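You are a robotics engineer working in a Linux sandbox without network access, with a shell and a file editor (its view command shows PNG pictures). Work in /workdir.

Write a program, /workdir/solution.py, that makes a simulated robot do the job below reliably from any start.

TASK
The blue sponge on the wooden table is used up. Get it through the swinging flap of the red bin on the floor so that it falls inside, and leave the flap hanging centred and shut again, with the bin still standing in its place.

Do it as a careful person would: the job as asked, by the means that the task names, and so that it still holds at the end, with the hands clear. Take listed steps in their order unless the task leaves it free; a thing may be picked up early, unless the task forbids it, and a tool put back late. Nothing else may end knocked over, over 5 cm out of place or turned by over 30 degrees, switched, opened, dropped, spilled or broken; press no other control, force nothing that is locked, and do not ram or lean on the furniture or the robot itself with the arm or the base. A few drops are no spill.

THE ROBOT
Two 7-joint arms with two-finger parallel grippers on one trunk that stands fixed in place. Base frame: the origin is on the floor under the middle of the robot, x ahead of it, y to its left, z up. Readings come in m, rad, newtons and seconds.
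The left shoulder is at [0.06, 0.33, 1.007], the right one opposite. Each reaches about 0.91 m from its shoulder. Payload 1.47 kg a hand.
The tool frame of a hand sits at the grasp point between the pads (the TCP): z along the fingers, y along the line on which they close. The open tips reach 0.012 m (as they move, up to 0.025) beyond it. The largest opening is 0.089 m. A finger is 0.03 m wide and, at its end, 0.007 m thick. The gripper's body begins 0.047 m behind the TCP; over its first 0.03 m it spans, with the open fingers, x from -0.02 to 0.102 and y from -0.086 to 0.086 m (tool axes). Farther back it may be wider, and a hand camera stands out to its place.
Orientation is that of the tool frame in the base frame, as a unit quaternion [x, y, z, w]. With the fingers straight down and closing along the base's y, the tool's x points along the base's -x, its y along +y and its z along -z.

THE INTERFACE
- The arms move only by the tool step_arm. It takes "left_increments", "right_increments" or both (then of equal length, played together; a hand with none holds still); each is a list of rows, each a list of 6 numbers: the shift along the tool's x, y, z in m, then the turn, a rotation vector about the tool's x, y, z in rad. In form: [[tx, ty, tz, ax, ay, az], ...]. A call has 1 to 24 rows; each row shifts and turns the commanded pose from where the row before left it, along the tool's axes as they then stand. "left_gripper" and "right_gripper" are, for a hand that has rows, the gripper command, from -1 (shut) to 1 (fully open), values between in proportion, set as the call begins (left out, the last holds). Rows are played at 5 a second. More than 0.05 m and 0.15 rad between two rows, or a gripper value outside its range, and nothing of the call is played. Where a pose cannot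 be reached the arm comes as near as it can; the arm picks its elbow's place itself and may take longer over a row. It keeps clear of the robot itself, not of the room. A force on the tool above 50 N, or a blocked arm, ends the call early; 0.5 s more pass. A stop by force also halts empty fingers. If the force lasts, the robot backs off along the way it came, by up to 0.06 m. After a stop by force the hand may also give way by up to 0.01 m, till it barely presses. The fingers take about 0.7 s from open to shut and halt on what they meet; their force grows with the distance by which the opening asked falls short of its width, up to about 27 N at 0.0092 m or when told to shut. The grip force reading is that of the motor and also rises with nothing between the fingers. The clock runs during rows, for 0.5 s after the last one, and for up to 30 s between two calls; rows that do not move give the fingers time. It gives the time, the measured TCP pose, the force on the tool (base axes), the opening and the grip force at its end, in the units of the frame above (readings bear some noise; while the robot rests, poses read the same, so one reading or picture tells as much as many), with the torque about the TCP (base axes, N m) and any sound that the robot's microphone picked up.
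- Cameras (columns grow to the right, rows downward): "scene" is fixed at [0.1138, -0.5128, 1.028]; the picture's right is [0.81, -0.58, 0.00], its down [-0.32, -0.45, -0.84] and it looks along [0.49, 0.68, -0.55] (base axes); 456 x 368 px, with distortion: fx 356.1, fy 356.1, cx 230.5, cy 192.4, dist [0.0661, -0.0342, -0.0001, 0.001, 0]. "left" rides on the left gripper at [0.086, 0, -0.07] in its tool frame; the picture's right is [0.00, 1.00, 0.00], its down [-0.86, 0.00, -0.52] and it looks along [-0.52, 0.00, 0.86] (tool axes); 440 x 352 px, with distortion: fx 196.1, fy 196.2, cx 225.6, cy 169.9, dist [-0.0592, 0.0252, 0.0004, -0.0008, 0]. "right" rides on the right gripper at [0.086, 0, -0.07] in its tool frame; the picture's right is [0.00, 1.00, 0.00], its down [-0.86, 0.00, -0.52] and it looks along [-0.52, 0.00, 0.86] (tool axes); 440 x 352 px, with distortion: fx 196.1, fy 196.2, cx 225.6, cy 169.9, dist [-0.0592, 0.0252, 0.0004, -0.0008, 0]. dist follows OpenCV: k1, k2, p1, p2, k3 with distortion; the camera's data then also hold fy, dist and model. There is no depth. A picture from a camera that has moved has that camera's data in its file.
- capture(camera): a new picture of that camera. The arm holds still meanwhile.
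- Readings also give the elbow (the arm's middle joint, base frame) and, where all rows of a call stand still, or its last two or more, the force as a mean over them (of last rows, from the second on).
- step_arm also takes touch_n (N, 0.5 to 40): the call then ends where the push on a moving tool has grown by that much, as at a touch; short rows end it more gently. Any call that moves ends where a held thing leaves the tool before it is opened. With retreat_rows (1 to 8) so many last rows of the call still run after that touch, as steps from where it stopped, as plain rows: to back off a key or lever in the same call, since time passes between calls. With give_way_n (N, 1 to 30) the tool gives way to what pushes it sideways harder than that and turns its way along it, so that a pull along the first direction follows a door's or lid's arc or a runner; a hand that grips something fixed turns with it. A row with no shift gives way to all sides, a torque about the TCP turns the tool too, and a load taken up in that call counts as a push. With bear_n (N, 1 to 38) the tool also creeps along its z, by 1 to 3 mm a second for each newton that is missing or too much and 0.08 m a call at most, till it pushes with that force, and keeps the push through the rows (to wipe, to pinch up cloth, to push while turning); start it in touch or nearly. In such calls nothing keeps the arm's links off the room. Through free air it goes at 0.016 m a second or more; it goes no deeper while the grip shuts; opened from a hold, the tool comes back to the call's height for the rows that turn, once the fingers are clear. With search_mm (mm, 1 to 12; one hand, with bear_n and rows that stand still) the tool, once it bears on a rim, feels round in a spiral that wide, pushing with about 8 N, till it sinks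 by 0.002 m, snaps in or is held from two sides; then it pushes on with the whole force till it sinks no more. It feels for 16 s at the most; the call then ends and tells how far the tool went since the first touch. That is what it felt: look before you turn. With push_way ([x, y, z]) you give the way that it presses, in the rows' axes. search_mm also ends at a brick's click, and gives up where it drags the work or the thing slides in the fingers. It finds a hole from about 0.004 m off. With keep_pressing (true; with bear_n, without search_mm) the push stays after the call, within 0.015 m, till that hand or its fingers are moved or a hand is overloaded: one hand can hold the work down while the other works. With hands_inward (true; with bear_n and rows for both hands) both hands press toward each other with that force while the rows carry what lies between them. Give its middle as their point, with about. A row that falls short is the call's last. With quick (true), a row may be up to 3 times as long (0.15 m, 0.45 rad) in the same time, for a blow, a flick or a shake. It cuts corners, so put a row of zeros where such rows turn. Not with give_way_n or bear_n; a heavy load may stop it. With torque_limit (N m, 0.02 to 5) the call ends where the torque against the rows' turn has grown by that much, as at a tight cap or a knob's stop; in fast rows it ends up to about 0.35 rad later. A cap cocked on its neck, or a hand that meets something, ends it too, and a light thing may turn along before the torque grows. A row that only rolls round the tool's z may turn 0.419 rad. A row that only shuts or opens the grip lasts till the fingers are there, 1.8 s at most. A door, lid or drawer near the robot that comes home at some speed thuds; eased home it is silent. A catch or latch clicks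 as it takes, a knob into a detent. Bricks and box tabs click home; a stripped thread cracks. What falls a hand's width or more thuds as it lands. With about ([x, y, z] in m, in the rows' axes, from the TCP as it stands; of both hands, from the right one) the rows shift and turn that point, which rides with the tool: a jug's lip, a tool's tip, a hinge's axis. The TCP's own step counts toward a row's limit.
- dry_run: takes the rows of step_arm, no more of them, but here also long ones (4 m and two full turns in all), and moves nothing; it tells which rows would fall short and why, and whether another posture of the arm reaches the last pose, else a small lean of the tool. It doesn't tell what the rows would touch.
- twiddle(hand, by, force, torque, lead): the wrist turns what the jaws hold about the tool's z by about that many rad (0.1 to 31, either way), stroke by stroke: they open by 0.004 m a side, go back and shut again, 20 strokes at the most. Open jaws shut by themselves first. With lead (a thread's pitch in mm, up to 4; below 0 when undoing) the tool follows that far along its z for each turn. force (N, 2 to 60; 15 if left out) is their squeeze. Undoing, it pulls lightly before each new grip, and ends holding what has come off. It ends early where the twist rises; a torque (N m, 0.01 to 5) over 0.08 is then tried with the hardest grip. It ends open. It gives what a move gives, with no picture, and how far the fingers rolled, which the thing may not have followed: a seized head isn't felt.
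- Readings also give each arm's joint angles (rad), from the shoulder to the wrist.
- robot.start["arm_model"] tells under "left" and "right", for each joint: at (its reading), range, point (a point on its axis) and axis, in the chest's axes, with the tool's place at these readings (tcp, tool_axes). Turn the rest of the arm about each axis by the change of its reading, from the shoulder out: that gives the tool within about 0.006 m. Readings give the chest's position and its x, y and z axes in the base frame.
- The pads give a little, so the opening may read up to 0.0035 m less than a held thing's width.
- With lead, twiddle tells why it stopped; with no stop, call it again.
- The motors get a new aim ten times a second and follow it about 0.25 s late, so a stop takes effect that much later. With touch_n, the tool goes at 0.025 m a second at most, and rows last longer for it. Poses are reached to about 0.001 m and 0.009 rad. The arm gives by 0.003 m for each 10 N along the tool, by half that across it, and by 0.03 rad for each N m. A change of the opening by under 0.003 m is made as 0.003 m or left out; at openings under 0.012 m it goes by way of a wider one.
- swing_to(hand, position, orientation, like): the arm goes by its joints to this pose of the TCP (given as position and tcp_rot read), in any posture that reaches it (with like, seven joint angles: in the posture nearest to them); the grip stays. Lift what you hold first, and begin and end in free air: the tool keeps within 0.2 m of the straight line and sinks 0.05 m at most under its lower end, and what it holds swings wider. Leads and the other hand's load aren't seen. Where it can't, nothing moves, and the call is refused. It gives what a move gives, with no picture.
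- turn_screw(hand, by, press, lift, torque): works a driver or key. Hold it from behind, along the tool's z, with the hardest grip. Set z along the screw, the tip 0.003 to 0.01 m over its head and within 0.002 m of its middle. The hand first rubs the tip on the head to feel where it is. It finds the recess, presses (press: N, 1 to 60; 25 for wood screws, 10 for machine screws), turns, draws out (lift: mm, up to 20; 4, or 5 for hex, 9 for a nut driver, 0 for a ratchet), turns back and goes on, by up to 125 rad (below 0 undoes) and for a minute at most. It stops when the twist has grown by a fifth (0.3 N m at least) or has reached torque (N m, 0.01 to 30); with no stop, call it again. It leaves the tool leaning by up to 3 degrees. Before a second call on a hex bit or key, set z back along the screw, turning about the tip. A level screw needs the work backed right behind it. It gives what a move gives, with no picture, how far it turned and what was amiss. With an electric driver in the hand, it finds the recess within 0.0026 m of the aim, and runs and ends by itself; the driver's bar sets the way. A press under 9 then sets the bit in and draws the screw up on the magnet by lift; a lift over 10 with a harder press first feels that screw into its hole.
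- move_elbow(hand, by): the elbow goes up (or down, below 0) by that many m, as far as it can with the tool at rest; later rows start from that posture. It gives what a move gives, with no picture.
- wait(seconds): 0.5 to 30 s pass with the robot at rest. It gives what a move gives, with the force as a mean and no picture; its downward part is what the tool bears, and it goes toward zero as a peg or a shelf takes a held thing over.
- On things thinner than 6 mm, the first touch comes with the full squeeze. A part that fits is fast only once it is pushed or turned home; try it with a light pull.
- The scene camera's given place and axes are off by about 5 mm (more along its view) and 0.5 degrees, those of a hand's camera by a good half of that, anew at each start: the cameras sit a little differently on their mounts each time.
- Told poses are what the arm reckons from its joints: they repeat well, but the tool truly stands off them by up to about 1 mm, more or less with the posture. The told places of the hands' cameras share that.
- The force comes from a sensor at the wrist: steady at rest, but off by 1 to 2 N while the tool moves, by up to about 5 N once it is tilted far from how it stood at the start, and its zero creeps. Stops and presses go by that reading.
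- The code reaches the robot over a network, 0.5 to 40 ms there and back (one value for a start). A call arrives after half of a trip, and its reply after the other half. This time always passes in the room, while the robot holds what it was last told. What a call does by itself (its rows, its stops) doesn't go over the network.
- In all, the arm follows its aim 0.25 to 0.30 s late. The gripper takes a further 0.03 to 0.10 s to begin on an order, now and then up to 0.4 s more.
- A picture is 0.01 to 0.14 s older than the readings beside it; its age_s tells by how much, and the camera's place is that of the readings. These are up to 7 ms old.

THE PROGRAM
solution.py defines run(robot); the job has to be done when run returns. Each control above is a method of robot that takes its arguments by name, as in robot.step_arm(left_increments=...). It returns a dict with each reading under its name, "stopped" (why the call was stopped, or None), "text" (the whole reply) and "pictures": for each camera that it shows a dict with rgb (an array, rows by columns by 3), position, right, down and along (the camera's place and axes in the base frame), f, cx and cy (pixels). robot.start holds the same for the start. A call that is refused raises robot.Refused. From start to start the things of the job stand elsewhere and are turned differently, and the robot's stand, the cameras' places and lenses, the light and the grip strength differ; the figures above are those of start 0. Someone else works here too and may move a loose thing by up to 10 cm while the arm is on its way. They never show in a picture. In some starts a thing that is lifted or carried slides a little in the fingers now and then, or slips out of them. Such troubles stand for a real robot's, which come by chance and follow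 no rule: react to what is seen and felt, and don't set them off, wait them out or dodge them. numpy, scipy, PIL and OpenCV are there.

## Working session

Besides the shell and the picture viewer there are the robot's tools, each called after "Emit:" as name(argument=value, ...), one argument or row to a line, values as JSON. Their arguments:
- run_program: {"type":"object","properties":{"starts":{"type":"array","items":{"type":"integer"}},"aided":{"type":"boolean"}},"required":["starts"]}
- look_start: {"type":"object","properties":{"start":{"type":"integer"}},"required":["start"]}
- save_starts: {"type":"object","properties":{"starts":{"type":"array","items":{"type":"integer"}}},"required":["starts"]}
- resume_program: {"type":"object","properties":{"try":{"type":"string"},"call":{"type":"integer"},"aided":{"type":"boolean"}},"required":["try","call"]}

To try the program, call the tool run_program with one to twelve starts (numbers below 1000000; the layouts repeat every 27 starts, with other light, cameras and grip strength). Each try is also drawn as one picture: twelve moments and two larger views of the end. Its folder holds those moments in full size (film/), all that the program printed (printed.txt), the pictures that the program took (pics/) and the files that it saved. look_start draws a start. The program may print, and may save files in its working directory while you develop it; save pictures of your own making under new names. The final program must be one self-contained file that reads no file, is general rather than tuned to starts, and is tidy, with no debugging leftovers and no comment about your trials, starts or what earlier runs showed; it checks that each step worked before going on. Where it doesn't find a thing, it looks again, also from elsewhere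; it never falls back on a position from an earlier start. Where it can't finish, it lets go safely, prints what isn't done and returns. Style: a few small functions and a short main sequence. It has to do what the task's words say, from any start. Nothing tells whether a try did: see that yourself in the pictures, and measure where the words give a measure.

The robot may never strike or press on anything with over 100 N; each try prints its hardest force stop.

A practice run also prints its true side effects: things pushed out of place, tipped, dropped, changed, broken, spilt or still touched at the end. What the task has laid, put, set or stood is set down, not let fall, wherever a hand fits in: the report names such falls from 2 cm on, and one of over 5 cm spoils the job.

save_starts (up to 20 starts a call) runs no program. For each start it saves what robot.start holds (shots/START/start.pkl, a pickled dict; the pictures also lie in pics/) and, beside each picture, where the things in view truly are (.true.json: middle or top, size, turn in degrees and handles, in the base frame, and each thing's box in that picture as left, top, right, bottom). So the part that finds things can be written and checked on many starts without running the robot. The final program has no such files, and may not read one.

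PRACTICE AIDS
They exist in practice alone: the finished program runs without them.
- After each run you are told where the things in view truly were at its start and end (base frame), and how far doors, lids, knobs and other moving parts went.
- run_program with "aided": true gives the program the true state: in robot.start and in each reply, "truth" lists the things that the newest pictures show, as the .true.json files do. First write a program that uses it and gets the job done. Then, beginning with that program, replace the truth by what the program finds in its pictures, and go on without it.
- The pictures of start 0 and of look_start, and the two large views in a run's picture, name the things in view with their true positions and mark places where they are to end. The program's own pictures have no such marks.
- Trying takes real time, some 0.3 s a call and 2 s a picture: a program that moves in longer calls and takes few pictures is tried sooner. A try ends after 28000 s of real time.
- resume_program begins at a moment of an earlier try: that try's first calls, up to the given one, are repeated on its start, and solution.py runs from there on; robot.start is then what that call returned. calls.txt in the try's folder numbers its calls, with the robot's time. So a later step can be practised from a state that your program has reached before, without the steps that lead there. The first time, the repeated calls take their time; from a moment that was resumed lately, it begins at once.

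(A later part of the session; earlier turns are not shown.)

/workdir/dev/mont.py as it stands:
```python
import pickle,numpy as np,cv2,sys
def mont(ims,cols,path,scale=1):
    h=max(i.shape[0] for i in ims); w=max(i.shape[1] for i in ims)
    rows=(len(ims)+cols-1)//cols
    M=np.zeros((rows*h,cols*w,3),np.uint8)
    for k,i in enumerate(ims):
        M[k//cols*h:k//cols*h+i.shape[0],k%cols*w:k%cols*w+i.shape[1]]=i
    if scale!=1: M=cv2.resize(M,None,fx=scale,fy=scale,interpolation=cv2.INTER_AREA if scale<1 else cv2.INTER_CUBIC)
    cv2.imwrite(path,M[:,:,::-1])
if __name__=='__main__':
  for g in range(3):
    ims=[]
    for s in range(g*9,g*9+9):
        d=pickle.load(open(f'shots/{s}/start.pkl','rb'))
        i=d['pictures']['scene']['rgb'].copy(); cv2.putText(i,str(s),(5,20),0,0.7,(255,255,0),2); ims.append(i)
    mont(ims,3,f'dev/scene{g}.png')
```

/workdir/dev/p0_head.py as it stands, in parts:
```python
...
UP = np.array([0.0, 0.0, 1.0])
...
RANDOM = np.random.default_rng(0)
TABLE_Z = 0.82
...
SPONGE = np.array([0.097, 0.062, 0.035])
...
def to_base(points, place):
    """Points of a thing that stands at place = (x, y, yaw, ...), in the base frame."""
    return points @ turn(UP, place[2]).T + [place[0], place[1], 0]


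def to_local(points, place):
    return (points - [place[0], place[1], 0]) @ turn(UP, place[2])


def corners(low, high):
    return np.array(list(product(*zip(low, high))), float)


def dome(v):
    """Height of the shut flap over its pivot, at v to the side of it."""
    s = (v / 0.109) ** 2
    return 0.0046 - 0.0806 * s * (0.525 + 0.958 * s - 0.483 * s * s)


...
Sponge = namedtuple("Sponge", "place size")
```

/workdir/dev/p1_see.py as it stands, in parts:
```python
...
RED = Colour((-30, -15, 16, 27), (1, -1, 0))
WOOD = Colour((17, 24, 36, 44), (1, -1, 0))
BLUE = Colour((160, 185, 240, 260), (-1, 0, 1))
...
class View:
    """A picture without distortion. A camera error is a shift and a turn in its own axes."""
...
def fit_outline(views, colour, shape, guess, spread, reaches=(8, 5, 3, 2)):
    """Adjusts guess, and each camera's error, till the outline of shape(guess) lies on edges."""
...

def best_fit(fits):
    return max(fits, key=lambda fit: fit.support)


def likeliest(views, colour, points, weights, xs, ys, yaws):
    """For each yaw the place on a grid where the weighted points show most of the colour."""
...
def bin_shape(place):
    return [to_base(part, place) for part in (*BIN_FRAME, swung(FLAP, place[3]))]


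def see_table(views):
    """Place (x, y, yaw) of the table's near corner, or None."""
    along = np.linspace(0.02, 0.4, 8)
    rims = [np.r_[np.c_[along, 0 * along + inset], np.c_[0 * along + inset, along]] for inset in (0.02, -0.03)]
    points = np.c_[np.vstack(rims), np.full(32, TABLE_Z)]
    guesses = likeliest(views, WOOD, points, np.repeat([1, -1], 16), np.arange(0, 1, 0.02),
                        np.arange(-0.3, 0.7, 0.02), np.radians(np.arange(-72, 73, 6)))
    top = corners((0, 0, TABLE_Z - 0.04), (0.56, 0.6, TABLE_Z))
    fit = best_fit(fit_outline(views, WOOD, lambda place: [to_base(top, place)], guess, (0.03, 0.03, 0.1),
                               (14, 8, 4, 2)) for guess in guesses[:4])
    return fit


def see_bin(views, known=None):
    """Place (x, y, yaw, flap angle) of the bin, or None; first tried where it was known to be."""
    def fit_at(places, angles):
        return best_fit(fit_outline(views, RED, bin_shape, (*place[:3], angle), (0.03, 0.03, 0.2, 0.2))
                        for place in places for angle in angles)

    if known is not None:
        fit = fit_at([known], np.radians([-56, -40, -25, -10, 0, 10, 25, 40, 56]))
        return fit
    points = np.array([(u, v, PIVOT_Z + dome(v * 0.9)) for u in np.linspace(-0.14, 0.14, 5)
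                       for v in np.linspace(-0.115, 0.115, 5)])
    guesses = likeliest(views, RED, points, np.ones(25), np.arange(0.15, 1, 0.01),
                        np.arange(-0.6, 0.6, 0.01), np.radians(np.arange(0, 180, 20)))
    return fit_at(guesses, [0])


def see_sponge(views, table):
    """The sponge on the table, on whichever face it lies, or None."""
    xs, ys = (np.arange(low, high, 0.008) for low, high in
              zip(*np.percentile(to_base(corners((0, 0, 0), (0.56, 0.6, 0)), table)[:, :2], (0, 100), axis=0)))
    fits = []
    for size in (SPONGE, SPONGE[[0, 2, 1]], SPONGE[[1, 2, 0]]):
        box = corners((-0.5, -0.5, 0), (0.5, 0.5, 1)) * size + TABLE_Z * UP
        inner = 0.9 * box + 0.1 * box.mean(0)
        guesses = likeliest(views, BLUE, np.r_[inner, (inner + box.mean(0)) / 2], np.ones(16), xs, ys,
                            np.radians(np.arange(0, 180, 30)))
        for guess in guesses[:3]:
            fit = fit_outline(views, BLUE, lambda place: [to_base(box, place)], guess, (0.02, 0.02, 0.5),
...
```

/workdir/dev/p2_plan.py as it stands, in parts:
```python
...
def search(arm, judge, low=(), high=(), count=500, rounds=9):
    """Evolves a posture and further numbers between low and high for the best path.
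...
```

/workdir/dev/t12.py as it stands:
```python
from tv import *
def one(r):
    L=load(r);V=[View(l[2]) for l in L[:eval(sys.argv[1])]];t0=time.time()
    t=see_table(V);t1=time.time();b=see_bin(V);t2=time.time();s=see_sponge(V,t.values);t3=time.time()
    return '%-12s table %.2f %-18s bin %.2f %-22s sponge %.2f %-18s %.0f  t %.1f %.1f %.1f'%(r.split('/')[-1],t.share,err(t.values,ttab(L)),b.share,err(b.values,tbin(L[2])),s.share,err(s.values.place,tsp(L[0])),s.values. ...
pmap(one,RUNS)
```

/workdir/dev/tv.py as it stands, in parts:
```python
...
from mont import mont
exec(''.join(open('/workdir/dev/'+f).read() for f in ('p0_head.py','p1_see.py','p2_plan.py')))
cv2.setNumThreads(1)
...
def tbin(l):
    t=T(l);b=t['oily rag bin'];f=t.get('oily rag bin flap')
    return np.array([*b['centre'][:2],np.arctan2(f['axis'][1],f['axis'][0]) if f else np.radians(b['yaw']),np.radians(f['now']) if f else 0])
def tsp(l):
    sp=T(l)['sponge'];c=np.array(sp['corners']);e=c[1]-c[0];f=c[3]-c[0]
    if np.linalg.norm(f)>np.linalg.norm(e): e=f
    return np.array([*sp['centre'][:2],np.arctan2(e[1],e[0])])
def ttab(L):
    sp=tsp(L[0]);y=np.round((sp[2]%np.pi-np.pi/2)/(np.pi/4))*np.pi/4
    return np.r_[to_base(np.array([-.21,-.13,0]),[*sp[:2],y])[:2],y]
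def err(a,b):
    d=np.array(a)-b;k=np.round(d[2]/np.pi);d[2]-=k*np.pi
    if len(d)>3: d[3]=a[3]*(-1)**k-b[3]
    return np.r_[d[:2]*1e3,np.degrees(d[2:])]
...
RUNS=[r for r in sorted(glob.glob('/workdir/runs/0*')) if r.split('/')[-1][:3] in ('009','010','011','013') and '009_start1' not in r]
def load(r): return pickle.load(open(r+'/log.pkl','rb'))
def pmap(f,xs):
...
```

View /workdir/dev/v.png

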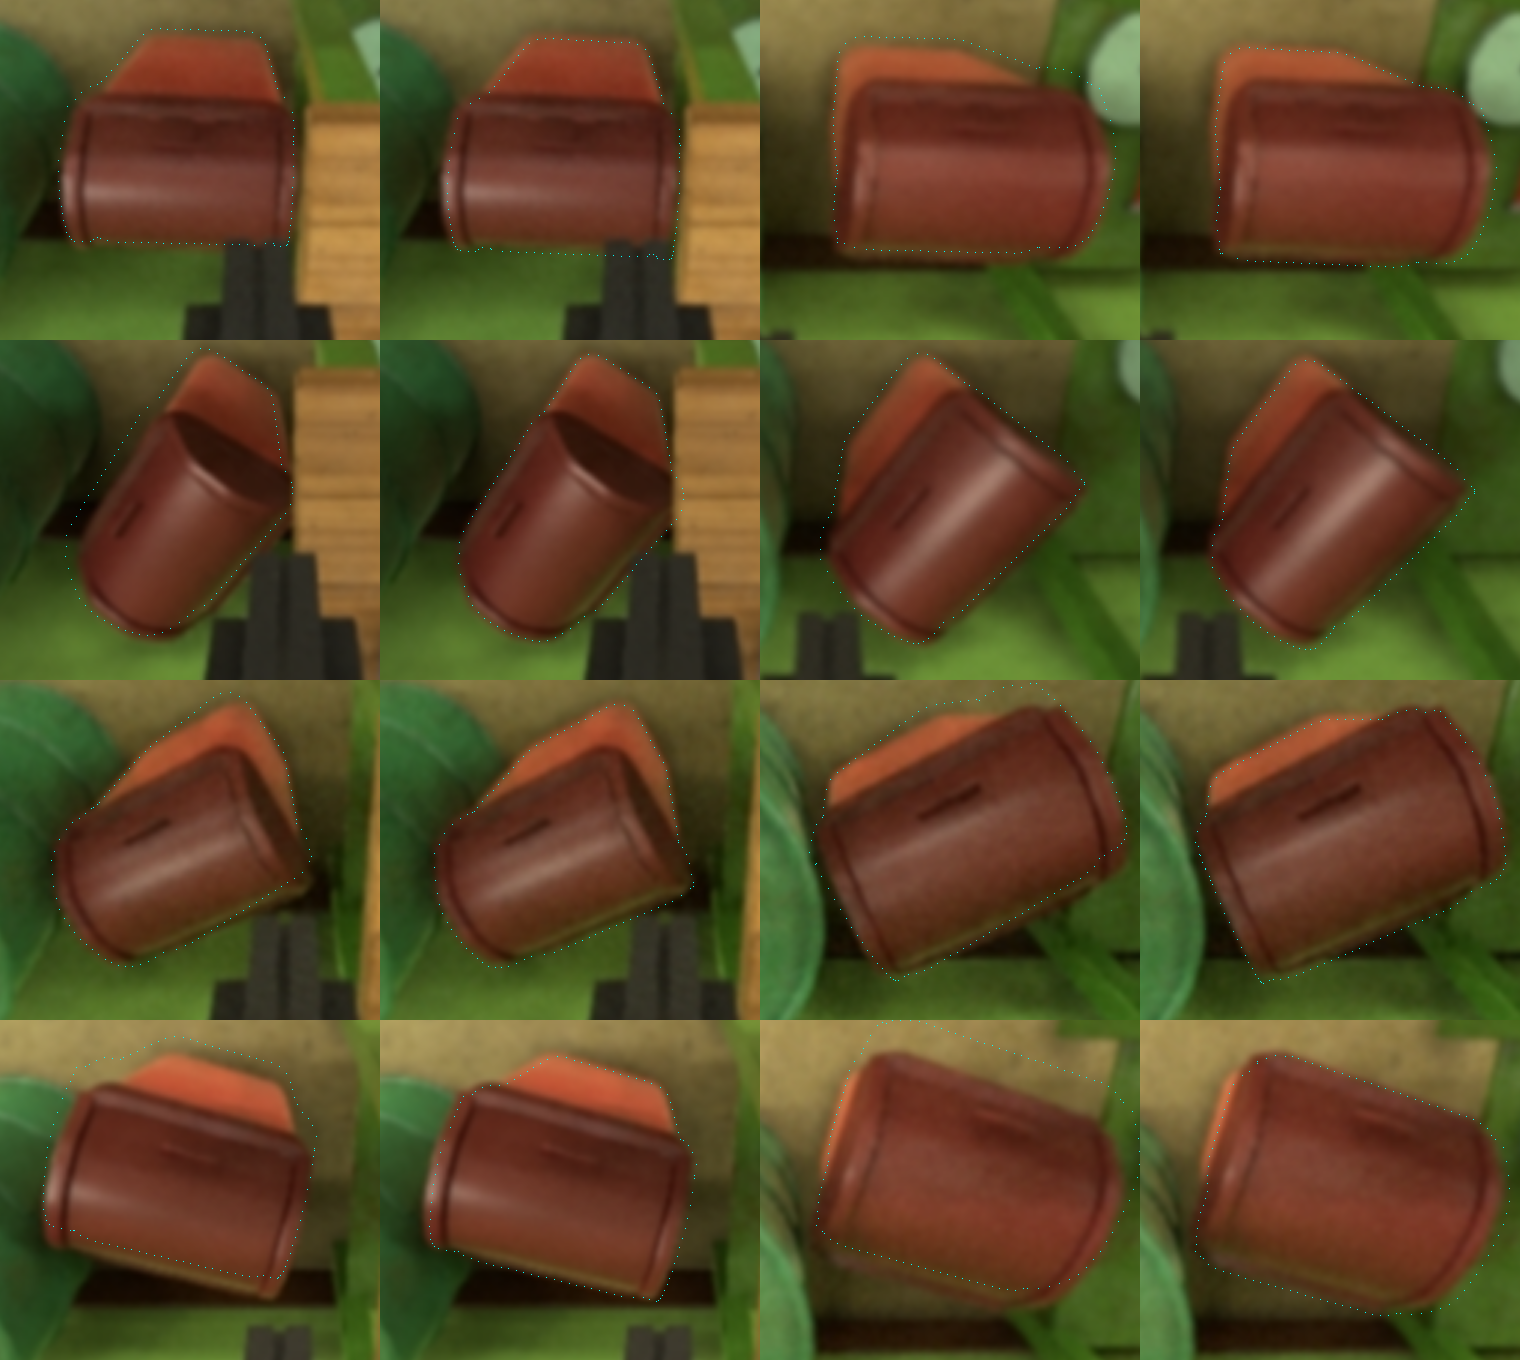

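```bash
cd /workdir/dev; python3 - <<'EOF'
s=open('p1_see.py').read()
s=s.replace('''def best_fit(fits):
    return max(fits, key=lambda fit: fit.support)
''','''def best_fit(views, colour, shape, guesses, spread, reaches=(10, 6, 4, 3, 2)):
    """The best supported fit from these guesses and from shaken copies of the best so far."""
    fits = [fit_outline(views, colour, shape, guess, spread, reaches) for guess in guesses]
    for _ in range(8):
        guess = max(fits, key=lambda fit: fit.support).values + RANDOM.normal(0, spread) / 2
        fits.append(fit_outline(views, colour, shape, guess, spread, reaches[1:]))
    return max(fits, key=lambda fit: fit.support)
''')
a=s.index('def see_table')
s=s[:a]+'''def see_table(views):
    """Place (x, y, yaw) of the table's near corner, or None."""
    along = np.linspace(0.02, 0.4, 8)
    rims = [np.r_[np.c_[along, 0 * along + inset], np.c_[0 * along + inset, along]] for inset in (0.02, -0.03)]
    points = np.c_[np.vstack(rims), np.full(32, TABLE_Z)]
    guesses = likeliest(views, WOOD, points, np.repeat([1, -1], 16), np.arange(0, 1, 0.02),
                        np.arange(-0.3, 0.7, 0.02), np.radians(np.arange(-72, 73, 6)))
    top = corners((0, 0, TABLE_Z - 0.04), (0.56, 0.6, TABLE_Z))
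    fit = best_fit(views, WOOD, lambda place: [to_base(top, place)], guesses[:4], (0.03, 0.03, 0.1))
    return fit


def see_bin(views, known=None):
    """Place (x, y, yaw, flap angle) of the bin, or None; first tried where it was known to be."""
    spread = (0.03, 0.03, 0.2, 0.2)
    if known is not None:
        guesses = [(*known[:3], angle) for angle in np.radians(np.arange(-56, 57, 14))]
        fit = best_fit(views, RED, bin_shape, guesses, spread)
        return fit
    points = np.vstack([part[::4] for part in bin_shape(np.zeros(4))]) * [0.9, 0.9, 0.98]
    guesses = likeliest(views, RED, points, np.ones(len(points)), np.arange(0.15, 1, 0.012),
                        np.arange(-0.6, 0.6, 0.012), np.radians(np.arange(0, 180, 20)))
    return best_fit(views, RED, bin_shape, np.c_[guesses, np.zeros(9)], spread)


def see_sponge(views, table):
    """The sponge on the table, on whichever face it lies, or None."""
    xs, ys = (np.arange(low, high, 0.008) for low, high in
              zip(*np.percentile(to_base(corners((0, 0, 0), (0.56, 0.6, 0)), table)[:, :2], (0, 100), axis=0)))
    fits = []
    for size in (SPONGE, SPONGE[[0, 2, 1]], SPONGE[[1, 2, 0]]):
        box = corners((-0.5, -0.5, 0), (0.5, 0.5, 1)) * size + TABLE_Z * UP
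        inner = 0.9 * box + 0.1 * box.mean(0)
        guesses = likeliest(views, BLUE, np.r_[inner, (inner + box.mean(0)) / 2], np.ones(16), xs, ys,
                            np.radians(np.arange(0, 180, 30)))
        fit = best_fit(views, BLUE, lambda place: [to_base(box, place)], guesses[:3], (0.02, 0.02, 0.5),
                       (14, 8, 4, 3))
        fits.append(fit._replace(values=Sponge(fit.values, size)))
    return max(fits, key=lambda fit: fit.support)
'''
open('p1_see.py','w').write(s)
EOF
python3 t12.py 2 | cut -c1-12,44-90,130-; cat > t14.py <<'EOF'
from tv import *
def one(r):
    L=load(r);o=[]
    for k,l in enumerate(L):
        if l[0] not in('flap','end'): continue
        v=View(l[2]);tb=tbin(l);t0=time.time();f=see_bin([v],tb+RANDOM.normal(0,[.004,.004,.02,0]));e=to_local(v.eye,tb)
        o.append('%-12s %2d true %5.1f eye %4.0f %4.0f share %.2f err %s %.1f'%(r.split('/')[-1],k,np.degrees(tb[3]),e[0]*1e3,e[1]*1e3,f.share,err(f.values,tb),time.time()-t0))
    return '\n'.join(o)
pmap(one,RUNS)
EOF
python3 t14.py
```

```text
009_start0  bin 0.86 [-0.3 -2.6 -0.3 -7.3]  sponge 0.88 [ 5
010_start1  bin 0.80 [-5.7 -7.7 -0.1 -0.1]  sponge 0.85 [-0
010_start14 bin 0.83 [-3.1 -0.1 -0.1 -5.1]  sponge 0.91 [ 1
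010_start17 bin 0.82 [-1.  -3.2 -0.2  4.2]  sponge 0.93 [-1
010_start2  bin 0.85 [-4.1  0.4 -0.5  5.4]  sponge 0.94 [-3
010_start20 bin 0.90 [-4.4  1.3  0.3  6.4]  sponge 0.91 [-0
010_start22  bin 0.88 [-1.8 -3.9 -0.  -9.8]  sponge 0.00 [-
010_start24 bin 0.75 [ 0.8 -1.3  0.2 -3.3]  sponge 0.96 [-2
010_start25 bin 0.88 [-0.2 -4.5  0.4  7.4]  sponge 0.78 [-1
010_start26 bin 0.86 [-0.2  1.6 -0.6  4.8]  sponge 0.90 [ 6
010_start5  bin 0.85 [ 0.5 -2.1 -0.1 -6. ]  sponge 0.91 [ 1
011_start28 bin 0.81 [ 3.8 -7.  -0.7  2. ]  sponge 0.87 [ 1
011_start30 bin 0.87 [-1.8 -0.7  0.1 -3.9]  sponge 0.86 [ 0
011_start31 bin 0.91 [-0.3 -1.1 -0.3 -6.5]  sponge 0.93 [ 1
011_start33 bin 0.82 [-3.2 -6.1  0.2 -0. ]  sponge 0.91 [-1
011_start34 bin 0.89 [-0.4 -4.3  0.  -5.7]  sponge 0.93 [ 0
011_start35 bin 0.88 [ 2.8 -4.2  0.6  6.4]  sponge 0.84 [ 5
011_start36 bin 0.81 [  0.7  -4.6  -0.2 -10.6] sponge 0.95 
011_start37 bin 0.92 [ 0.8  0.7 -0.3 -6.3]  sponge 0.93 [ 3
011_start38  bin 0.87 [ 0.3 -2.2 -0.1 -7. ]  sponge 0.88 [-
011_start39 bin 0.86 [-5.5 -1.9 -0.  11.8]  sponge 0.95 [-0
011_start40 bin 0.85 [ -1.2   0.4  -0.2 -10.6] sponge 0.89 
011_start47 bin 0.86 [-2.9  2.2  0.1  6.3]  sponge 0.43 [-1
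013_start34 bin 0.87 [-0.7 -3.9  0.2 -6.6]  sponge 0.92 [ 1
009_start0    3 true   0.0 eye    3  222 share 0.75 err [ 4.5  0.9 -0.4  0.4] 0.3
009_start0    4 true -52.3 eye  -17  213 share 0.78 err [ 3.5  1.3 -0.5  0.2] 0.3
009_start0    5 true -58.0 eye   -0  211 share 0.83 err [ 3.6  1.4 -0.3  0. ] 0.3
009_start0   14 true -58.0 eye   46  208 share 0.83 err [ 3.3  2.8 -0.2  0.2] 0.3
009_start0   15 true  -5.5 eye   34  221 share 0.76 err [ 3.2 -0.1 -0.5  1.4] 0.3
009_start0   16 true   1.6 eye   -4  217 share 0.73 err [ 2.4 -0.1 -0.5  1.5] 0.3
009_start0   17 true   1.6 eye   -2  214 share 0.74 err [ 1.3  3.6 -0.1  0.8] 0.3
009_start0   18 true   1.6 eye   34  208 share 0.75 err [ 1.1  3.3 -0.3  0.1] 0.3
010_start1    3 true   0.0 eye   10 -252 share 0.86 err [ 2.6 -2.4 -0.2 -1.2] 0.3
010_start1    4 true  52.7 eye   -8 -249 share 0.84 err [ 2.9 -2.8  0.  -1.2] 0.3
010_start1    5 true  57.2 eye  -24 -239 share 0.83 err [ 2.8 -3.1  0.  -1. ] 0.3
010_start1   14 true  57.1 eye   33 -252 share 0.87 err [ 1.9 -0.2  0.  -1. ] 0.3
010_start1   15 true   7.1 eye   24 -234 share 0.87 err [ 2.4 -2.4 -0.  -0.7] 0.3
010_start1   16 true   2.4 eye   16 -253 share 0.87 err [ 2.1 -2.4 -0.1 -1. ] 0.3
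010_start1   17 true   2.2 eye    4 -253 share 0.89 err [ 1.7 -2.6 -0.1 -0.9] 0.3
010_start1   18 true  -4.9 eye   -1 -256 share 0.86 err [ 2.7 -2.9 -0.  -1.3] 0.3
010_start1   19 true  -4.8 eye   -1 -253 share 0.87 err [ 2.9 -3.  -0.1 -1.6] 0.3
010_start14   3 true   0.0 eye  -44  252 share 0.78 err [-4.2  1.3 -0.2 -0.8] 0.3
010_start14   4 true -53.7 eye   -1  257 share 0.82 err [-3.9  1.4 -0.4 -0.9] 0.3
010_start14  13 true -53.7 eye    4  250 share 0.82 err [-3.6  2.7 -0.1 -0.1] 0.3
010_start14  14 true  -4.5 eye   -1  242 share 0.76 err [-2.8  3.7 -0.2  0.1] 0.3
010_start14  15 true  -0.1 eye   11  259 share 0.76 err [-2.8  3.8 -0.2 -0.1] 0.3
010_start17   3 true   0.0 eye  -34 -249 share 0.86 err [ 0.3 -1.9  0.5 -0.4] 0.3
010_start17   4 true  52.8 eye  -78 -254 share 0.90 err [ 0.1  0.3  0.4 -0.5] 0.3
010_start17   5 true  57.9 eye  -42 -253 share 0.87 err [ 0.2 -0.3  0.4  0.2] 0.3
010_start17  14 true  57.9 eye  -43 -242 share 0.88 err [-0.4 -0.5  0.3  0.5] 0.3
010_start17  15 true   5.2 eye  -82 -255 share 0.89 err [-0.3 -0.6  0.4 -0.4] 0.3
010_start17  16 true   2.4 eye  -36 -260 share 0.86 err [ 0.3 -1.8  0.4 -0.4] 0.3
010_start17  17 true   0.6 eye   -3 -250 share 0.89 err [-0.6  0.   0.2  0.1] 0.3
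010_start2    3 true   0.0 eye  -21 -257 share 0.78 err [-1.2 -2.1  0.2 -1.8] 0.3
010_start2    4 true  52.8 eye  -16 -261 share 0.79 err [-1.5 -0.9  0.2 -1. ] 0.3
010_start2    5 true  57.2 eye  -24 -255 share 0.80 err [-1.2 -2.2  0.3 -0.6] 0.3
010_start2   14 true  57.2 eye   42 -254 share 0.87 err [ 3.5 -1.4 -0.2 -0.2] 0.3
010_start2   15 true   3.8 eye   18 -266 share 0.80 err [-1.  -2.5 -0.2 -0.9] 0.3
010_start2   16 true  -0.7 eye   17 -250 share 0.76 err [ 2.5  1.  -0.1 -0.4] 0.3
010_start20   3 true   0.0 eye  -44 -245 share 0.84 err [-0.5  0.5  0.4  0.1] 0.3
010_start20   4 true  55.4 eye  -55 -246 share 0.82 err [-0.9  1.   0.2 -0.2] 0.3
010_start20  18 true  55.4 eye  -37 -250 share 0.83 err [-1.3  1.   0.2  0.1] 0.3
010_start20  19 true   5.3 eye  -53 -247 share 0.83 err [ 0.8  0.3  0.4 -0.3] 0.3
010_start20  20 true   0.4 eye  -45 -253 share 0.82 err [-0.4  1.   0.5 -0.4] 0.3
010_start22   3 true   0.0 eye   -9 -250 share 0.79 err [-2.3 -3.4 -0.3 -0.6] 0.3
010_start22   4 true  54.4 eye  -24 -241 share 0.80 err [ 1.3 -0.2 -0.2 -0.3] 0.3
010_start22  13 true  54.4 eye  -25 -256 share 0.81 err [-3.  -2.1 -0.5 -0.6] 0.3
010_start22  14 true   5.7 eye   31 -258 share 0.79 err [-3.1 -2.5 -0.5 -0.8] 0.3
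010_start22  15 true  -0.5 eye  -14 -242 share 0.79 err [-3.9 -1.4 -0.3 -0.3] 0.3
010_start24   3 true   0.0 eye  -88 -194 share 0.49 err [ 0.3  2.9 -0.1  0.2] 0.3
010_start24   4 true -54.3 eye  -27  201 share 0.73 err [-0.2 -0.3 -0.   0.7] 0.3
010_start24  13 true -54.3 eye -123  194 share 0.76 err [-0.8 -0.9  0.1  0.8] 0.3
010_start24  14 true  -4.6 eye  -83 -211 share 0.44 err [ 0.2  2.9 -0.2 -0.5] 0.3
010_start24  15 true   0.0 eye  -66 -207 share 0.53 err [-0.4  3.1 -0.1 -0.7] 0.3
010_start25   3 true   0.0 eye  -76  250 share 0.86 err [-1.8  2.4  0.3  0.9] 0.3
010_start25   4 true -54.1 eye  -71  247 share 0.78 err [-2.6  1.4  0.4 -0.1] 0.3
010_start25  13 true -54.1 eye    7 -263 share 0.78 err [ 0.3 -2.6  0.5 37.9] 0.3
010_start25  14 true  -4.6 eye    7 -253 share 0.85 err [-1.5 -1.9  0.2 -0.4] 0.3
010_start25  15 true  -0.8 eye  -30 -252 share 0.82 err [-0.3 -2.5  0.4 -0.1] 0.3
010_start26   3 true   0.0 eye    9 -257 share 0.85 err [ 4.9  4.3 -0.6 -1.2] 0.3
010_start26   4 true  52.7 eye   -8 -255 share 0.82 err [ 4.8  3.9 -0.5 -0.7] 0.3
010_start26   5 true  56.5 eye   -8 -253 share 0.82 err [ 4.3  4.  -0.5 -0.4] 0.3
010_start26  14 true  56.5 eye   24 -254 share 0.88 err [-1.5  1.5 -0.8 -0.9] 0.3
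010_start26  15 true   2.0 eye  -10 -251 share 0.84 err [-0.6 -1.3 -0.6 -1.3] 0.3
010_start26  16 true   0.0 eye  -25 -243 share 0.87 err [ 0.7  5.  -0.6 -0.7] 0.3
010_start5    3 true   0.0 eye   10 -218 share 0.83 err [-3.1 -3.8 -0.1 -1. ] 0.3
010_start5    4 true -54.2 eye   12 -220 share 0.74 err [-3.  -4.2 -0.1  0.6] 0.3
010_start5   13 true -54.2 eye  107  221 share 0.81 err [-1.7 -1.4  0.   0.2] 0.3
010_start5   14 true  -4.5 eye   56  244 share 0.81 err [ 0.2 -1.6  0.1  0.2] 0.3
010_start5   15 true  -0.5 eye   10  251 share 0.76 err [ 0.2 -0.4  0.1 -0.9] 0.3
011_start28   3 true   0.0 eye  -17 -252 share 0.86 err [ 0.1 -8.4 -0.5 -1.3] 0.3
011_start28   4 true  56.4 eye  -21 -259 share 0.86 err [-2.4 -6.8 -0.5 -0.7] 0.3
011_start28  13 true  56.4 eye   25 -250 share 0.83 err [-1.7 -6.  -0.6 -0.6] 0.3
011_start28  14 true   7.3 eye  -12 -264 share 0.89 err [-2.2 -6.6 -0.7 -1.1] 0.3
011_start28  15 true   0.7 eye   65 -242 share 0.87 err [ 0.9 -6.9 -0.7 -1.1] 0.3
011_start30   3 true   0.0 eye   20 -230 share 0.80 err [ 1.4 -0.9  0.5 -0.7] 0.3
011_start30   4 true  56.4 eye   -5 -248 share 0.80 err [ 0.5 -2.6  0.4 -0.4] 0.3
011_start30  13 true  56.4 eye  -50 -224 share 0.81 err [ 0.1  4.9  0.2 -0.6] 0.3
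011_start30  14 true   3.2 eye   19 -243 share 0.85 err [ 0.3 -2.7  0.4 -0.4] 0.3
011_start30  15 true   1.0 eye   11 -237 share 0.84 err [ 0.3 -2.5  0.4 -0.3] 0.3
011_start30  16 true  -1.2 eye    2 -237 share 0.82 err [ 0.1 -2.5  0.4 -0.6] 0.3
011_start30  17 true  -1.2 eye  -68 -233 share 0.88 err [ 0.2  4.  -0.  -0.8] 0.3
011_start30  18 true  -1.2 eye  -78 -228 share 0.88 err [-0.2  3.8  0.  -0.8] 0.3
011_start30  19 true  -1.1 eye  -40 -224 share 0.86 err [-0.4  4.2  0.  -0.8] 0.3
011_start30  20 true  -0.6 eye  -58 -225 share 0.87 err [ 0.8  4.2  0.1 -0.7] 0.3
011_start31   3 true   0.0 eye  -39  232 share 0.83 err [0.4 1.3 0.3 1.1] 0.3
011_start31   4 true -54.9 eye  -18  212 share 0.82 err [ 1.3  0.  -0.1  0.1] 0.3
011_start31  13 true -54.9 eye  109  218 share 0.85 err [-1.7  0.8 -0.4  0.4] 0.3
011_start31  14 true  -4.0 eye    9  252 share 0.76 err [-0.3 -0.5  0.   0.6] 0.3
011_start31  15 true  -1.1 eye    6  254 share 0.78 err [-0.1  0.1  0.4  0.2] 0.3
011_start31  16 true   0.3 eye    7  251 share 0.78 err [-1.1  0.8 -0.  -0.3] 0.3
011_start33   3 true   0.0 eye  -16 -247 share 0.81 err [-0.  -4.   0.2 -2. ] 0.3
011_start33   4 true  57.5 eye    5 -255 share 0.82 err [-0.5 -2.7 -0.  -0.9] 0.3
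011_start33  13 true  57.5 eye   28 -258 share 0.82 err [ 0.7 -1.8 -0.2 -0.9] 0.3
011_start33  14 true   2.7 eye  -46 -261 share 0.85 err [-0.9 -2.5  0.6 -1.4] 0.3
011_start33  15 true   0.0 eye    3 -249 share 0.84 err [-0.2 -2.8  0.2 -1.6] 0.3
011_start34   3 true   0.0 eye  -77 -214 share 0.78 err [ 1.8  1.2 -0.  -0.8] 0.3
011_start34   4 true -57.7 eye  -64 -220 share 0.71 err [ 1.4  1.6  0.  46.5] 0.3
011_start35   3 true   0.0 eye  188  191 share 0.82 err [0.7 5.9 0.1 1.5] 0.3
011_start35   4 true  56.2 eye   97 -175 share 0.78 err [-0.4 -5.   0.3  0.3] 0.3
011_start35  13 true  56.2 eye   76  230 share 0.78 err [ -0.6   4.7   0.2 -41.9] 0.3
011_start35  14 true   3.3 eye   68  219 share 0.79 err [-0.4  5.2  0.2  1. ] 0.3
011_start35  15 true  -0.4 eye   54  229 share 0.78 err [1.9 5.2 0.3 1. ] 0.3
011_start36   3 true   0.0 eye   36 -238 share 0.79 err [-1.1 -2.2 -0.   0.7] 0.3
011_start36   4 true  56.5 eye   81 -236 share 0.76 err [-2.2 -3.7 -0.4  0.5] 0.3
011_start36  13 true  56.5 eye   62 -248 share 0.74 err [-2.  -3.  -0.1  0.3] 0.3
011_start36  14 true   2.2 eye   56 -240 share 0.86 err [-0.5 -0.9 -0.1  0.4] 0.3
011_start36  15 true   0.3 eye   63 -247 share 0.82 err [-1.5 -2.5 -0.1  0.3] 0.3
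011_start37   3 true   0.0 eye -114  237 share 0.81 err [-0.2 -0.1 -0.1  1.6] 0.3
011_start37   4 true -56.8 eye  -74 -194 share 0.76 err [ 0.3  0.3 -0.2 50.1] 0.3
011_start37  13 true -56.8 eye  -92  195 share 0.79 err [ 0.6  1.3 -0.1 -0.3] 0.3
011_start37  14 true  -3.6 eye  -65 -187 share 0.84 err [ 0.4 -0.1 -0.2 -0.4] 0.3
011_start37  15 true  -0.1 eye  -86  194 share 0.80 err [ 0.5  1.7 -0.1  0.6] 0.3
011_start38   3 true   0.0 eye   92 -210 share 0.80 err [-2.2  1.  -0.   0.8] 0.3
011_start38   4 true  56.8 eye   98  183 share 0.75 err [ 0.1 -3.  -0.1 -0.9] 0.3
011_start38  13 true  56.8 eye    8 -227 share 0.80 err [-1.9  2.9 -0.1  0.1] 0.3
011_start38  14 true   3.0 eye    3 -210 share 0.80 err [-2.6  3.  -0.1  0.2] 0.3
011_start38  15 true   0.8 eye    8 -231 share 0.84 err [-1.5  2.6 -0.2  0.1] 0.3
011_start39   3 true   0.0 eye  -15 -265 share 0.80 err [ 3.4  2.  -0.1 -0.3] 0.3
011_start39   4 true  56.8 eye  -31 -248 share 0.81 err [ 3.4  0.6  0.2 -0.3] 0.3
011_start39  13 true  56.8 eye   -7 -232 share 0.76 err [ 1.  -0.9 -0.2 -0.3] 0.3
011_start39  14 true   3.1 eye   39 -208 share 0.81 err [ 0.1  1.3 -0.2 -0.3] 0.3
011_start39  15 true  -0.2 eye   16 -232 share 0.79 err [ 0.9 -0.8 -0.4 -0.5] 0.3
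011_start40   3 true   0.0 eye   41 -243 share 0.86 err [ 2.6  0.6 -0.4 -0.2] 0.3
011_start40   4 true  56.5 eye  -15 -250 share 0.84 err [-2.6 -0.5  0.3  0.2] 0.3
011_start40  13 true  56.5 eye    7 -248 share 0.79 err [-2.6  0.3 -0.1  0.1] 0.3
011_start40  14 true   2.7 eye  -20 -259 share 0.82 err [-1.9  0.8 -0.   0.1] 0.3
011_start40  15 true   0.5 eye    9 -257 share 0.83 err [-1.4  1.1 -0.1 -0.4] 0.3
011_start47   3 true   0.0 eye   34 -245 share 0.85 err [ 3.2 -0.9  0.5 -1.2] 0.3
011_start47   4 true -57.4 eye   -1  258 share 0.82 err [-1.1  3.1 -0.2 -0.4] 0.3
011_start47  17 true -57.4 eye  -51 -257 share 0.79 err [-6.7  5.  -0.1  4.4] 0.3
011_start47  18 true  -3.2 eye  -54 -257 share 0.84 err [-3.4  2.7 -0.1 -0.3] 0.3
011_start47  19 true  -0.0 eye  -31 -248 share 0.85 err [-3.2  2.3  0.1  0.5] 0.3
013_start34   3 true   0.0 eye  -98 -216 share 0.78 err [ 1.   1.5 -0.  -1.2] 0.3
013_start34   4 true -56.8 eye  -72 -229 share 0.74 err [ 1.   2.   0.1 44.9] 0.3
013_start34  13 true -56.8 eye -133 -225 share 0.73 err [ 0.8  1.8 -0.2  0.5] 0.3
013_start34  14 true  -3.9 eye  -84 -228 share 0.77 err [ 1.3  1.6 -0.  -1.6] 0.3
013_start34  15 true  -0.4 eye  -87 -232 share 0.78 err [ 1.   1.1  0.2 -1.4] 0.3
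```

```bash
cd /workdir/dev; sed -i 's/return 0.0046 - 0.0806/return 0.0038 - 0.0806/' p0_head.py; python3 t14.py > /tmp/o14.txt; python3 - <<'EOF'
import re,numpy as np
E=[]
for l in open('/tmp/o14.txt'):
    m=re.search(r'true\s+(\S+) eye\s+(\S+)\s+(\S+) share (\S+) err \[(.*)\]',l)
    t,u,v,s=map(float,m.groups()[:4]);e=list(map(float,m.group(5).split()))
    if abs(t)<8: E.append((e[3]*np.sign(v),e[0],e[1],s))
E=np.array(E);print(len(E),E.mean(0),E.std(0),np.abs(E).max(0))
EOF
cat > t15.py <<'EOF'
from tv import *
def one(r):
    L=load(r);o='%-12s'%r.split('/')[-1];t=ttab(L)
    for k,l in enumerate(L):
        if l[0] not in('hover','near','round'): continue
        v=View(l[2]);t0=time.time();f=see_sponge([v],t)
        o+=' | %s %.2f %-16s %2.0f %.1f'%(l[0][0],f.share,err(f.values.place,tsp(l)),f.values.size[2]*1e3,time.time()-t0)
    return o
pmap(one,RUNS)
EOF
python3 t15.py
```

```text
82 [-0.04268293  0.05121951  0.10853659  0.80865854] [0.61406889 1.8777415  2.83532599 0.07437155] [1.4  4.9  8.2  0.89]
009_start0   | h 0.80 [ 1.9  2.8 -0.2] 35 0.3 | n 0.83 [ 1.6  3.9 -0.1] 35 0.3 | r 0.41 [ 2.   4.1 -0.1] 62 0.3
010_start1   | h 0.81 [ 0.  -5.  -0.3] 35 0.3 | n 0.80 [-0.1 -3.3 -0.2] 35 0.3 | r 0.92 [-0.4 -2.7 -0.3] 35 0.3
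010_start14  | h 0.79 [ 1.5 -0.6 -0. ] 35 0.3 | n 0.82 [1.4 1.3 0.1]    35 0.3 | r 0.89 [ 1.3  1.5 -0. ] 35 0.3
010_start17  | h 0.88 [-0.8  1.9  0.1] 35 0.2 | n 0.89 [-1.2  1.4  0.2] 35 0.3 | r 0.92 [-1.2  1.   0.1] 35 0.3
010_start2   | h 0.85 [ 1.3 -4.7 -0.1] 35 0.3 | n 0.89 [ 1.8 -3.8  0. ] 35 0.3 | r 0.90 [ 2.1 -3.7 -0.1] 35 0.3
010_start20  | h 0.80 [-2.6 -0.   0.2] 35 0.4 | n 0.76 [-2.   0.2  0.3] 35 0.4 | r 0.43 [-23.5 -12.1   0.5] 97 0.4 | h 0.80 [-2.7 -1.9  0.1] 35 0.4 | n 0.83 [-2.1 -1.4  0. ] 35 0.4 | r 0.90 [-2.  -1.6  0. ] 35 0.4 | h 0.84 [-1.2  0.5  0.5] 35 0.4 | n 0.83 [-0.7  1.1  0.5] 35 0.4 | r 0.88 [-0.9  0.9  0.6] 35 0.4 | h 0.18 [242.9 177.3  -8.1] 97 0.4
010_start22  | h 0.83 [ 3.7 -2.1 -0.7] 35 0.4 | n 0.60 [-2.3  3.5 -0.7] 35 0.4 | r 0.92 [ 3.1 -2.  -0.8] 35 0.4
010_start24  | h 0.82 [-1.5  3.4 -0.3] 35 0.2 | n 0.81 [-1.7  2.  -0.2] 35 0.3 | r 0.90 [-2.   1.3 -0.3] 35 0.3
010_start25  | h 0.79 [-5.3  0.5 -0.3] 35 0.4 | n 0.82 [-4.7  0.4 -0.3] 35 0.4 | r 0.70 [-3.9 -0.  -0.3] 35 0.4
010_start26  | h 0.85 [-3.3  4.9 -0.3] 35 0.3 | n 0.86 [-2.9  5.7 -0.3] 35 0.3 | r 0.89 [-3.   5.6 -0.3] 35 0.3
010_start5   | h 0.84 [-0.1 -1.8 -0. ] 35 0.3 | n 0.87 [ 0.1 -1.3 -0.1] 35 0.3 | r 0.91 [ 0.3 -1.  -0.1] 35 0.3
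011_start28  | h 0.84 [ 1.7 -2.5 -0.2] 35 0.3 | n 0.89 [ 1.6 -2.1 -0.2] 35 0.3 | r 0.90 [ 2.  -2.5 -0.2] 35 0.3
011_start30  | h 0.83 [-1.8  1.  -0.1] 35 0.3 | n 0.82 [-2.   1.7 -0.2] 35 0.3 | r 0.55 [-2.  19.2 -0.1] 35 0.3
011_start31  | h 0.83 [-0.1 -1.4  0.1] 35 0.3 | n 0.83 [0.3 0.  0.1]    35 0.3 | r 0.90 [0.5 0.6 0. ]    35 0.3
011_start33  | h 0.85 [ 3.2 -2.8 -0. ] 35 0.3 | n 0.80 [ 3.2 -2.   0. ] 35 0.3 | r 0.91 [ 3.1 -1.7  0. ] 35 0.3
011_start34  | h 0.83 [ 1.2 -1.2 -0.1] 35 0.3 | n 0.86 [ 1.1 -0.5  0. ] 35 0.3 | r 0.90 [ 1.5 -0.4 -0.1] 35 0.3
011_start35  | h 0.85 [ 0.2 -2.9 -0.1] 35 0.2 | n 0.85 [ 0.8 -4.3 -0.1] 35 0.3 | r 0.87 [ 1.  -4.2 -0. ] 35 0.3
011_start36  | h 0.80 [-0.  -1.3 -0.1] 35 0.3 | n 0.83 [-0.6  0.2 -0. ] 35 0.3 | r 0.90 [-0.6  0.7 -0.1] 35 0.3
011_start37  | h 0.84 [-0.6 -0.6 -0.1] 35 0.3 | n 0.86 [-0.7 -0.1 -0.2] 35 0.3 | r 0.90 [-0.5  0.2 -0.2] 35 0.3
011_start38  | h 0.81 [ 0.2  3.1 -0.3] 35 0.3 | n 0.83 [ 0.4  1.3 -0.3] 35 0.3 | r 0.90 [ 0.3  0.8 -0.3] 35 0.3
011_start39  | h 0.81 [-0.1 -2.7 -0.1] 35 0.2 | n 0.81 [-0.4 -0.7  0. ] 35 0.3 | r 0.87 [-0.2  0.2 -0. ] 35 0.3
011_start40  | h 0.87 [ 0.2 -0.2  0.1] 35 0.3 | n 0.85 [ 0.6 -0.9  0.2] 35 0.3 | r 0.90 [ 0.8 -0.9  0.2] 35 0.3
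011_start47  | h 0.83 [ 1.1 -0.   0.1] 35 0.4 | n 0.81 [1.6 0.5 0.2]    35 0.4 | r 0.41 [-14.8 -12.1   0.5] 97 0.4 | h 0.86 [ 1.   0.2 -0.5] 35 0.4 | n 0.86 [ 0.4  0.2 -0.5] 35 0.4 | r 0.55 [ 7.8 15.6 -0.4] 62 0.4
013_start34  | h 0.81 [-1.6  1.8 -0. ] 35 0.2 | n 0.86 [-1.4  0.8 -0. ] 35 0.3 | r 0.91 [-1.4  0.6  0. ] 35 0.3
```

```bash
cd /workdir/dev; sed -i 's/(14, 8, 4, 3))/(36, 24, 12, 6, 3))/' p1_see.py; python3 t15.py | awk -F'|' '{print $1, $4, $7}'; cat > t16.py <<'EOF'
from tv import *
def one(r):
    L=load(r);o='%-12s'%r.split('/')[-1]
    for k,l in enumerate(L):
        if l[0]!='over': continue
        v=View(l[2]);tb=tbin(l)
        for d in ((.002,.002),(.05,0),(0,.05),(-.03,-.03)):
            g=tb+[*d,0,0];f=fit_outline([v],RED,bin_shape,g,(.005,.005,.02,.03),(10,6,4,3));o+=' | %.2f %-16s'%(f.share,err(f.values,tb)[:2])
    return o
pmap(one,RUNS)
EOF
python3 t16.py
```

```text
009_start0     r 0.88 [ 1.5  4.9 -0.2] 35 0.4 
010_start1     r 0.92 [-0.4 -2.7 -0.3] 35 0.4 
010_start14    r 0.89 [0.9 2.2 0. ]    35 0.3 
010_start17    r 0.92 [-1.   1.4  0.1] 35 0.4 
010_start2     r 0.90 [ 2.  -3.7 -0.1] 35 0.4 
010_start20    r 0.85 [-1.   1.   0.4] 35 0.5   r 0.90 [-2.  -1.6  0. ] 35 0.5 
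010_start22    r 0.92 [ 2.8 -1.8 -0.8] 35 0.5 
010_start24    r 0.90 [-2.2  1.4 -0.3] 35 0.4 
010_start25    r 0.69 [-3.8  0.2 -0.2] 35 0.5 
010_start26    r 0.89 [-3.2  5.8 -0.3] 35 0.4 
010_start5     r 0.91 [ 0.2 -0.8 -0.1] 35 0.3 
011_start28    r 0.91 [ 2.1 -2.1 -0.2] 35 0.4 
011_start30    r 0.91 [-1.9  2.4 -0.1] 35 0.4 
011_start31    r 0.89 [0.5 0.6 0. ]    35 0.4 
011_start33    r 0.91 [ 2.9 -2.   0. ] 35 0.4 
011_start34    r 0.90 [ 1.6 -0.4 -0.1] 35 0.4 
011_start35    r 0.87 [ 0.9 -4.6 -0. ] 35 0.4 
011_start36    r 0.90 [-0.8  1.  -0.1] 35 0.4 
011_start37    r 0.90 [-0.3 -0.3 -0.2] 35 0.4 
011_start38    r 0.90 [ 0.5  1.1 -0.3] 35 0.3 
011_start39    r 0.87 [ 0.1  0.1 -0.1] 35 0.3 
011_start40    r 0.90 [ 0.7 -0.9  0.2] 35 0.3 
011_start47    r 0.87 [1.9 0.5 0.3]    35 0.5   r 0.85 [-16.2 -30.7  -0.4] 62 0.5
013_start34    r 0.91 [-1.5  0.6  0. ] 35 0.4 
009_start0   | 0.66 [ 2.3 -1. ]      | 0.35 [47.7 -4.6]      | 0.04 [ 4.8 49.7]      | 0.08 [-25.4 -31.6]   
010_start1   | 0.55 [-1.5  2.8]      | 0.03 [49.9  1.8]      | 0.38 [-0.2 53.5]      | 0.30 [-12.2 -30.5]   
010_start14  | 0.68 [2.3 0.2]        | 0.56 [39.2  3.7]      | 0.04 [ 2.  46.2]      | 0.45 [-24.6 -29.1]   
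010_start17  | 0.70 [-2.1  1.7]      | 0.53 [37.7 -0.6]      | 0.03 [-3.6 48.1]      | 0.06 [-28.  -25.9]   
010_start2   | 0.48 [3.9 1.1]        | 0.03 [51.9  2.9]      | 0.04 [-1.3 50.1]      | 0.03 [-28.3 -28.9]   
010_start20 
010_start22  | 0.56 [ 2.1 -0.1]      | 0.04 [48.5 -1.3]      | 0.12 [ 1.3 50.2]      | 0.06 [-30.  -25.4]   
010_start24  | 0.60 [ 0.7 -0.2]      | 0.25 [44.6  2.4]      | 0.01 [ 0.5 49.5]      | 0.19 [-33.6 -28.2]   
010_start25  | 0.61 [ 0.2 -0.4]      | 0.27 [51.2 -2.4]      | 0.08 [-2.1 45.7]      | 0.03 [-27.6 -31.2]   
010_start26  | 0.62 [0.  1.8]        | 0.01 [45.6 -0.3]      | 0.18 [-0.8 46.4]      | 0.07 [-26.7 -21.3]   
010_start5   | 0.63 [-0.3  1.5]      | 0.07 [49.1 -1.8]      | 0.01 [ 0.8 51.8]      | 0.10 [-27.6 -24.7]   
011_start28  | 0.49 [-1.9  2. ]      | 0.08 [46.2  2.5]      | 0.30 [-0.4 48.5]      | 0.15 [-30.8 -29.5]   
011_start30  | 0.64 [2.3 2.4]        | 0.41 [48.9  6.8]      | 0.05 [-2.4 55.1]      | 0.17 [-25.4 -29.9]   
011_start31  | 0.63 [-0.3  0.5]      | 0.47 [37.4  1.8]      | 0.01 [-0.5 49.7]      | 0.09 [-27.8 -23.1]   
011_start33  | 0.53 [ 2.5 -0.2]      | 0.36 [47.   4.5]      | 0.30 [-1.9 49.9]      | 0.52 [-18.2 -23.3]   
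011_start34 
011_start35  | 0.55 [-0.8 -2.1]      | 0.26 [47.8  3.1]      | 0.13 [-4.2 54.5]      | 0.08 [-21.7 -25.2]   
011_start36  | 0.71 [2.8 0.3]        | 0.58 [40.2 -3.3]      | 0.04 [-2.2 49.6]      | 0.57 [-25.7 -32.4]   
011_start37  | 0.69 [1.4 1.6]        | 0.54 [39.  -0.1]      | 0.08 [-2.8 49.1]      | 0.41 [-30.6 -21.9]   
011_start38  | 0.48 [0.6 1. ]        | 0.04 [52.1  2.2]      | 0.04 [ 2.5 46.4]      | 0.18 [-25.8 -29.8]   
011_start39  | 0.55 [0.4 2. ]        | 0.04 [51.1 -4.8]      | 0.25 [ 2.8 52.3]      | 0.14 [-33.9 -31.5]   
011_start40  | 0.52 [-1.   1.5]      | 0.30 [49.6 -6.3]      | 0.03 [-0.7 50.8]      | 0.05 [-27.9 -32.1]   
011_start47  | 0.54 [-0.6  2.8]      | 0.07 [50.3  2.7]      | 0.11 [ 0.4 45.2]      | 0.13 [-25.7 -22.9]   
013_start34  | 0.69 [2.7 0.2]        | 0.13 [47.  -0.9]      | 0.03 [-2.5 49.4]      | 0.07 [-27.7 -28.4]   
```

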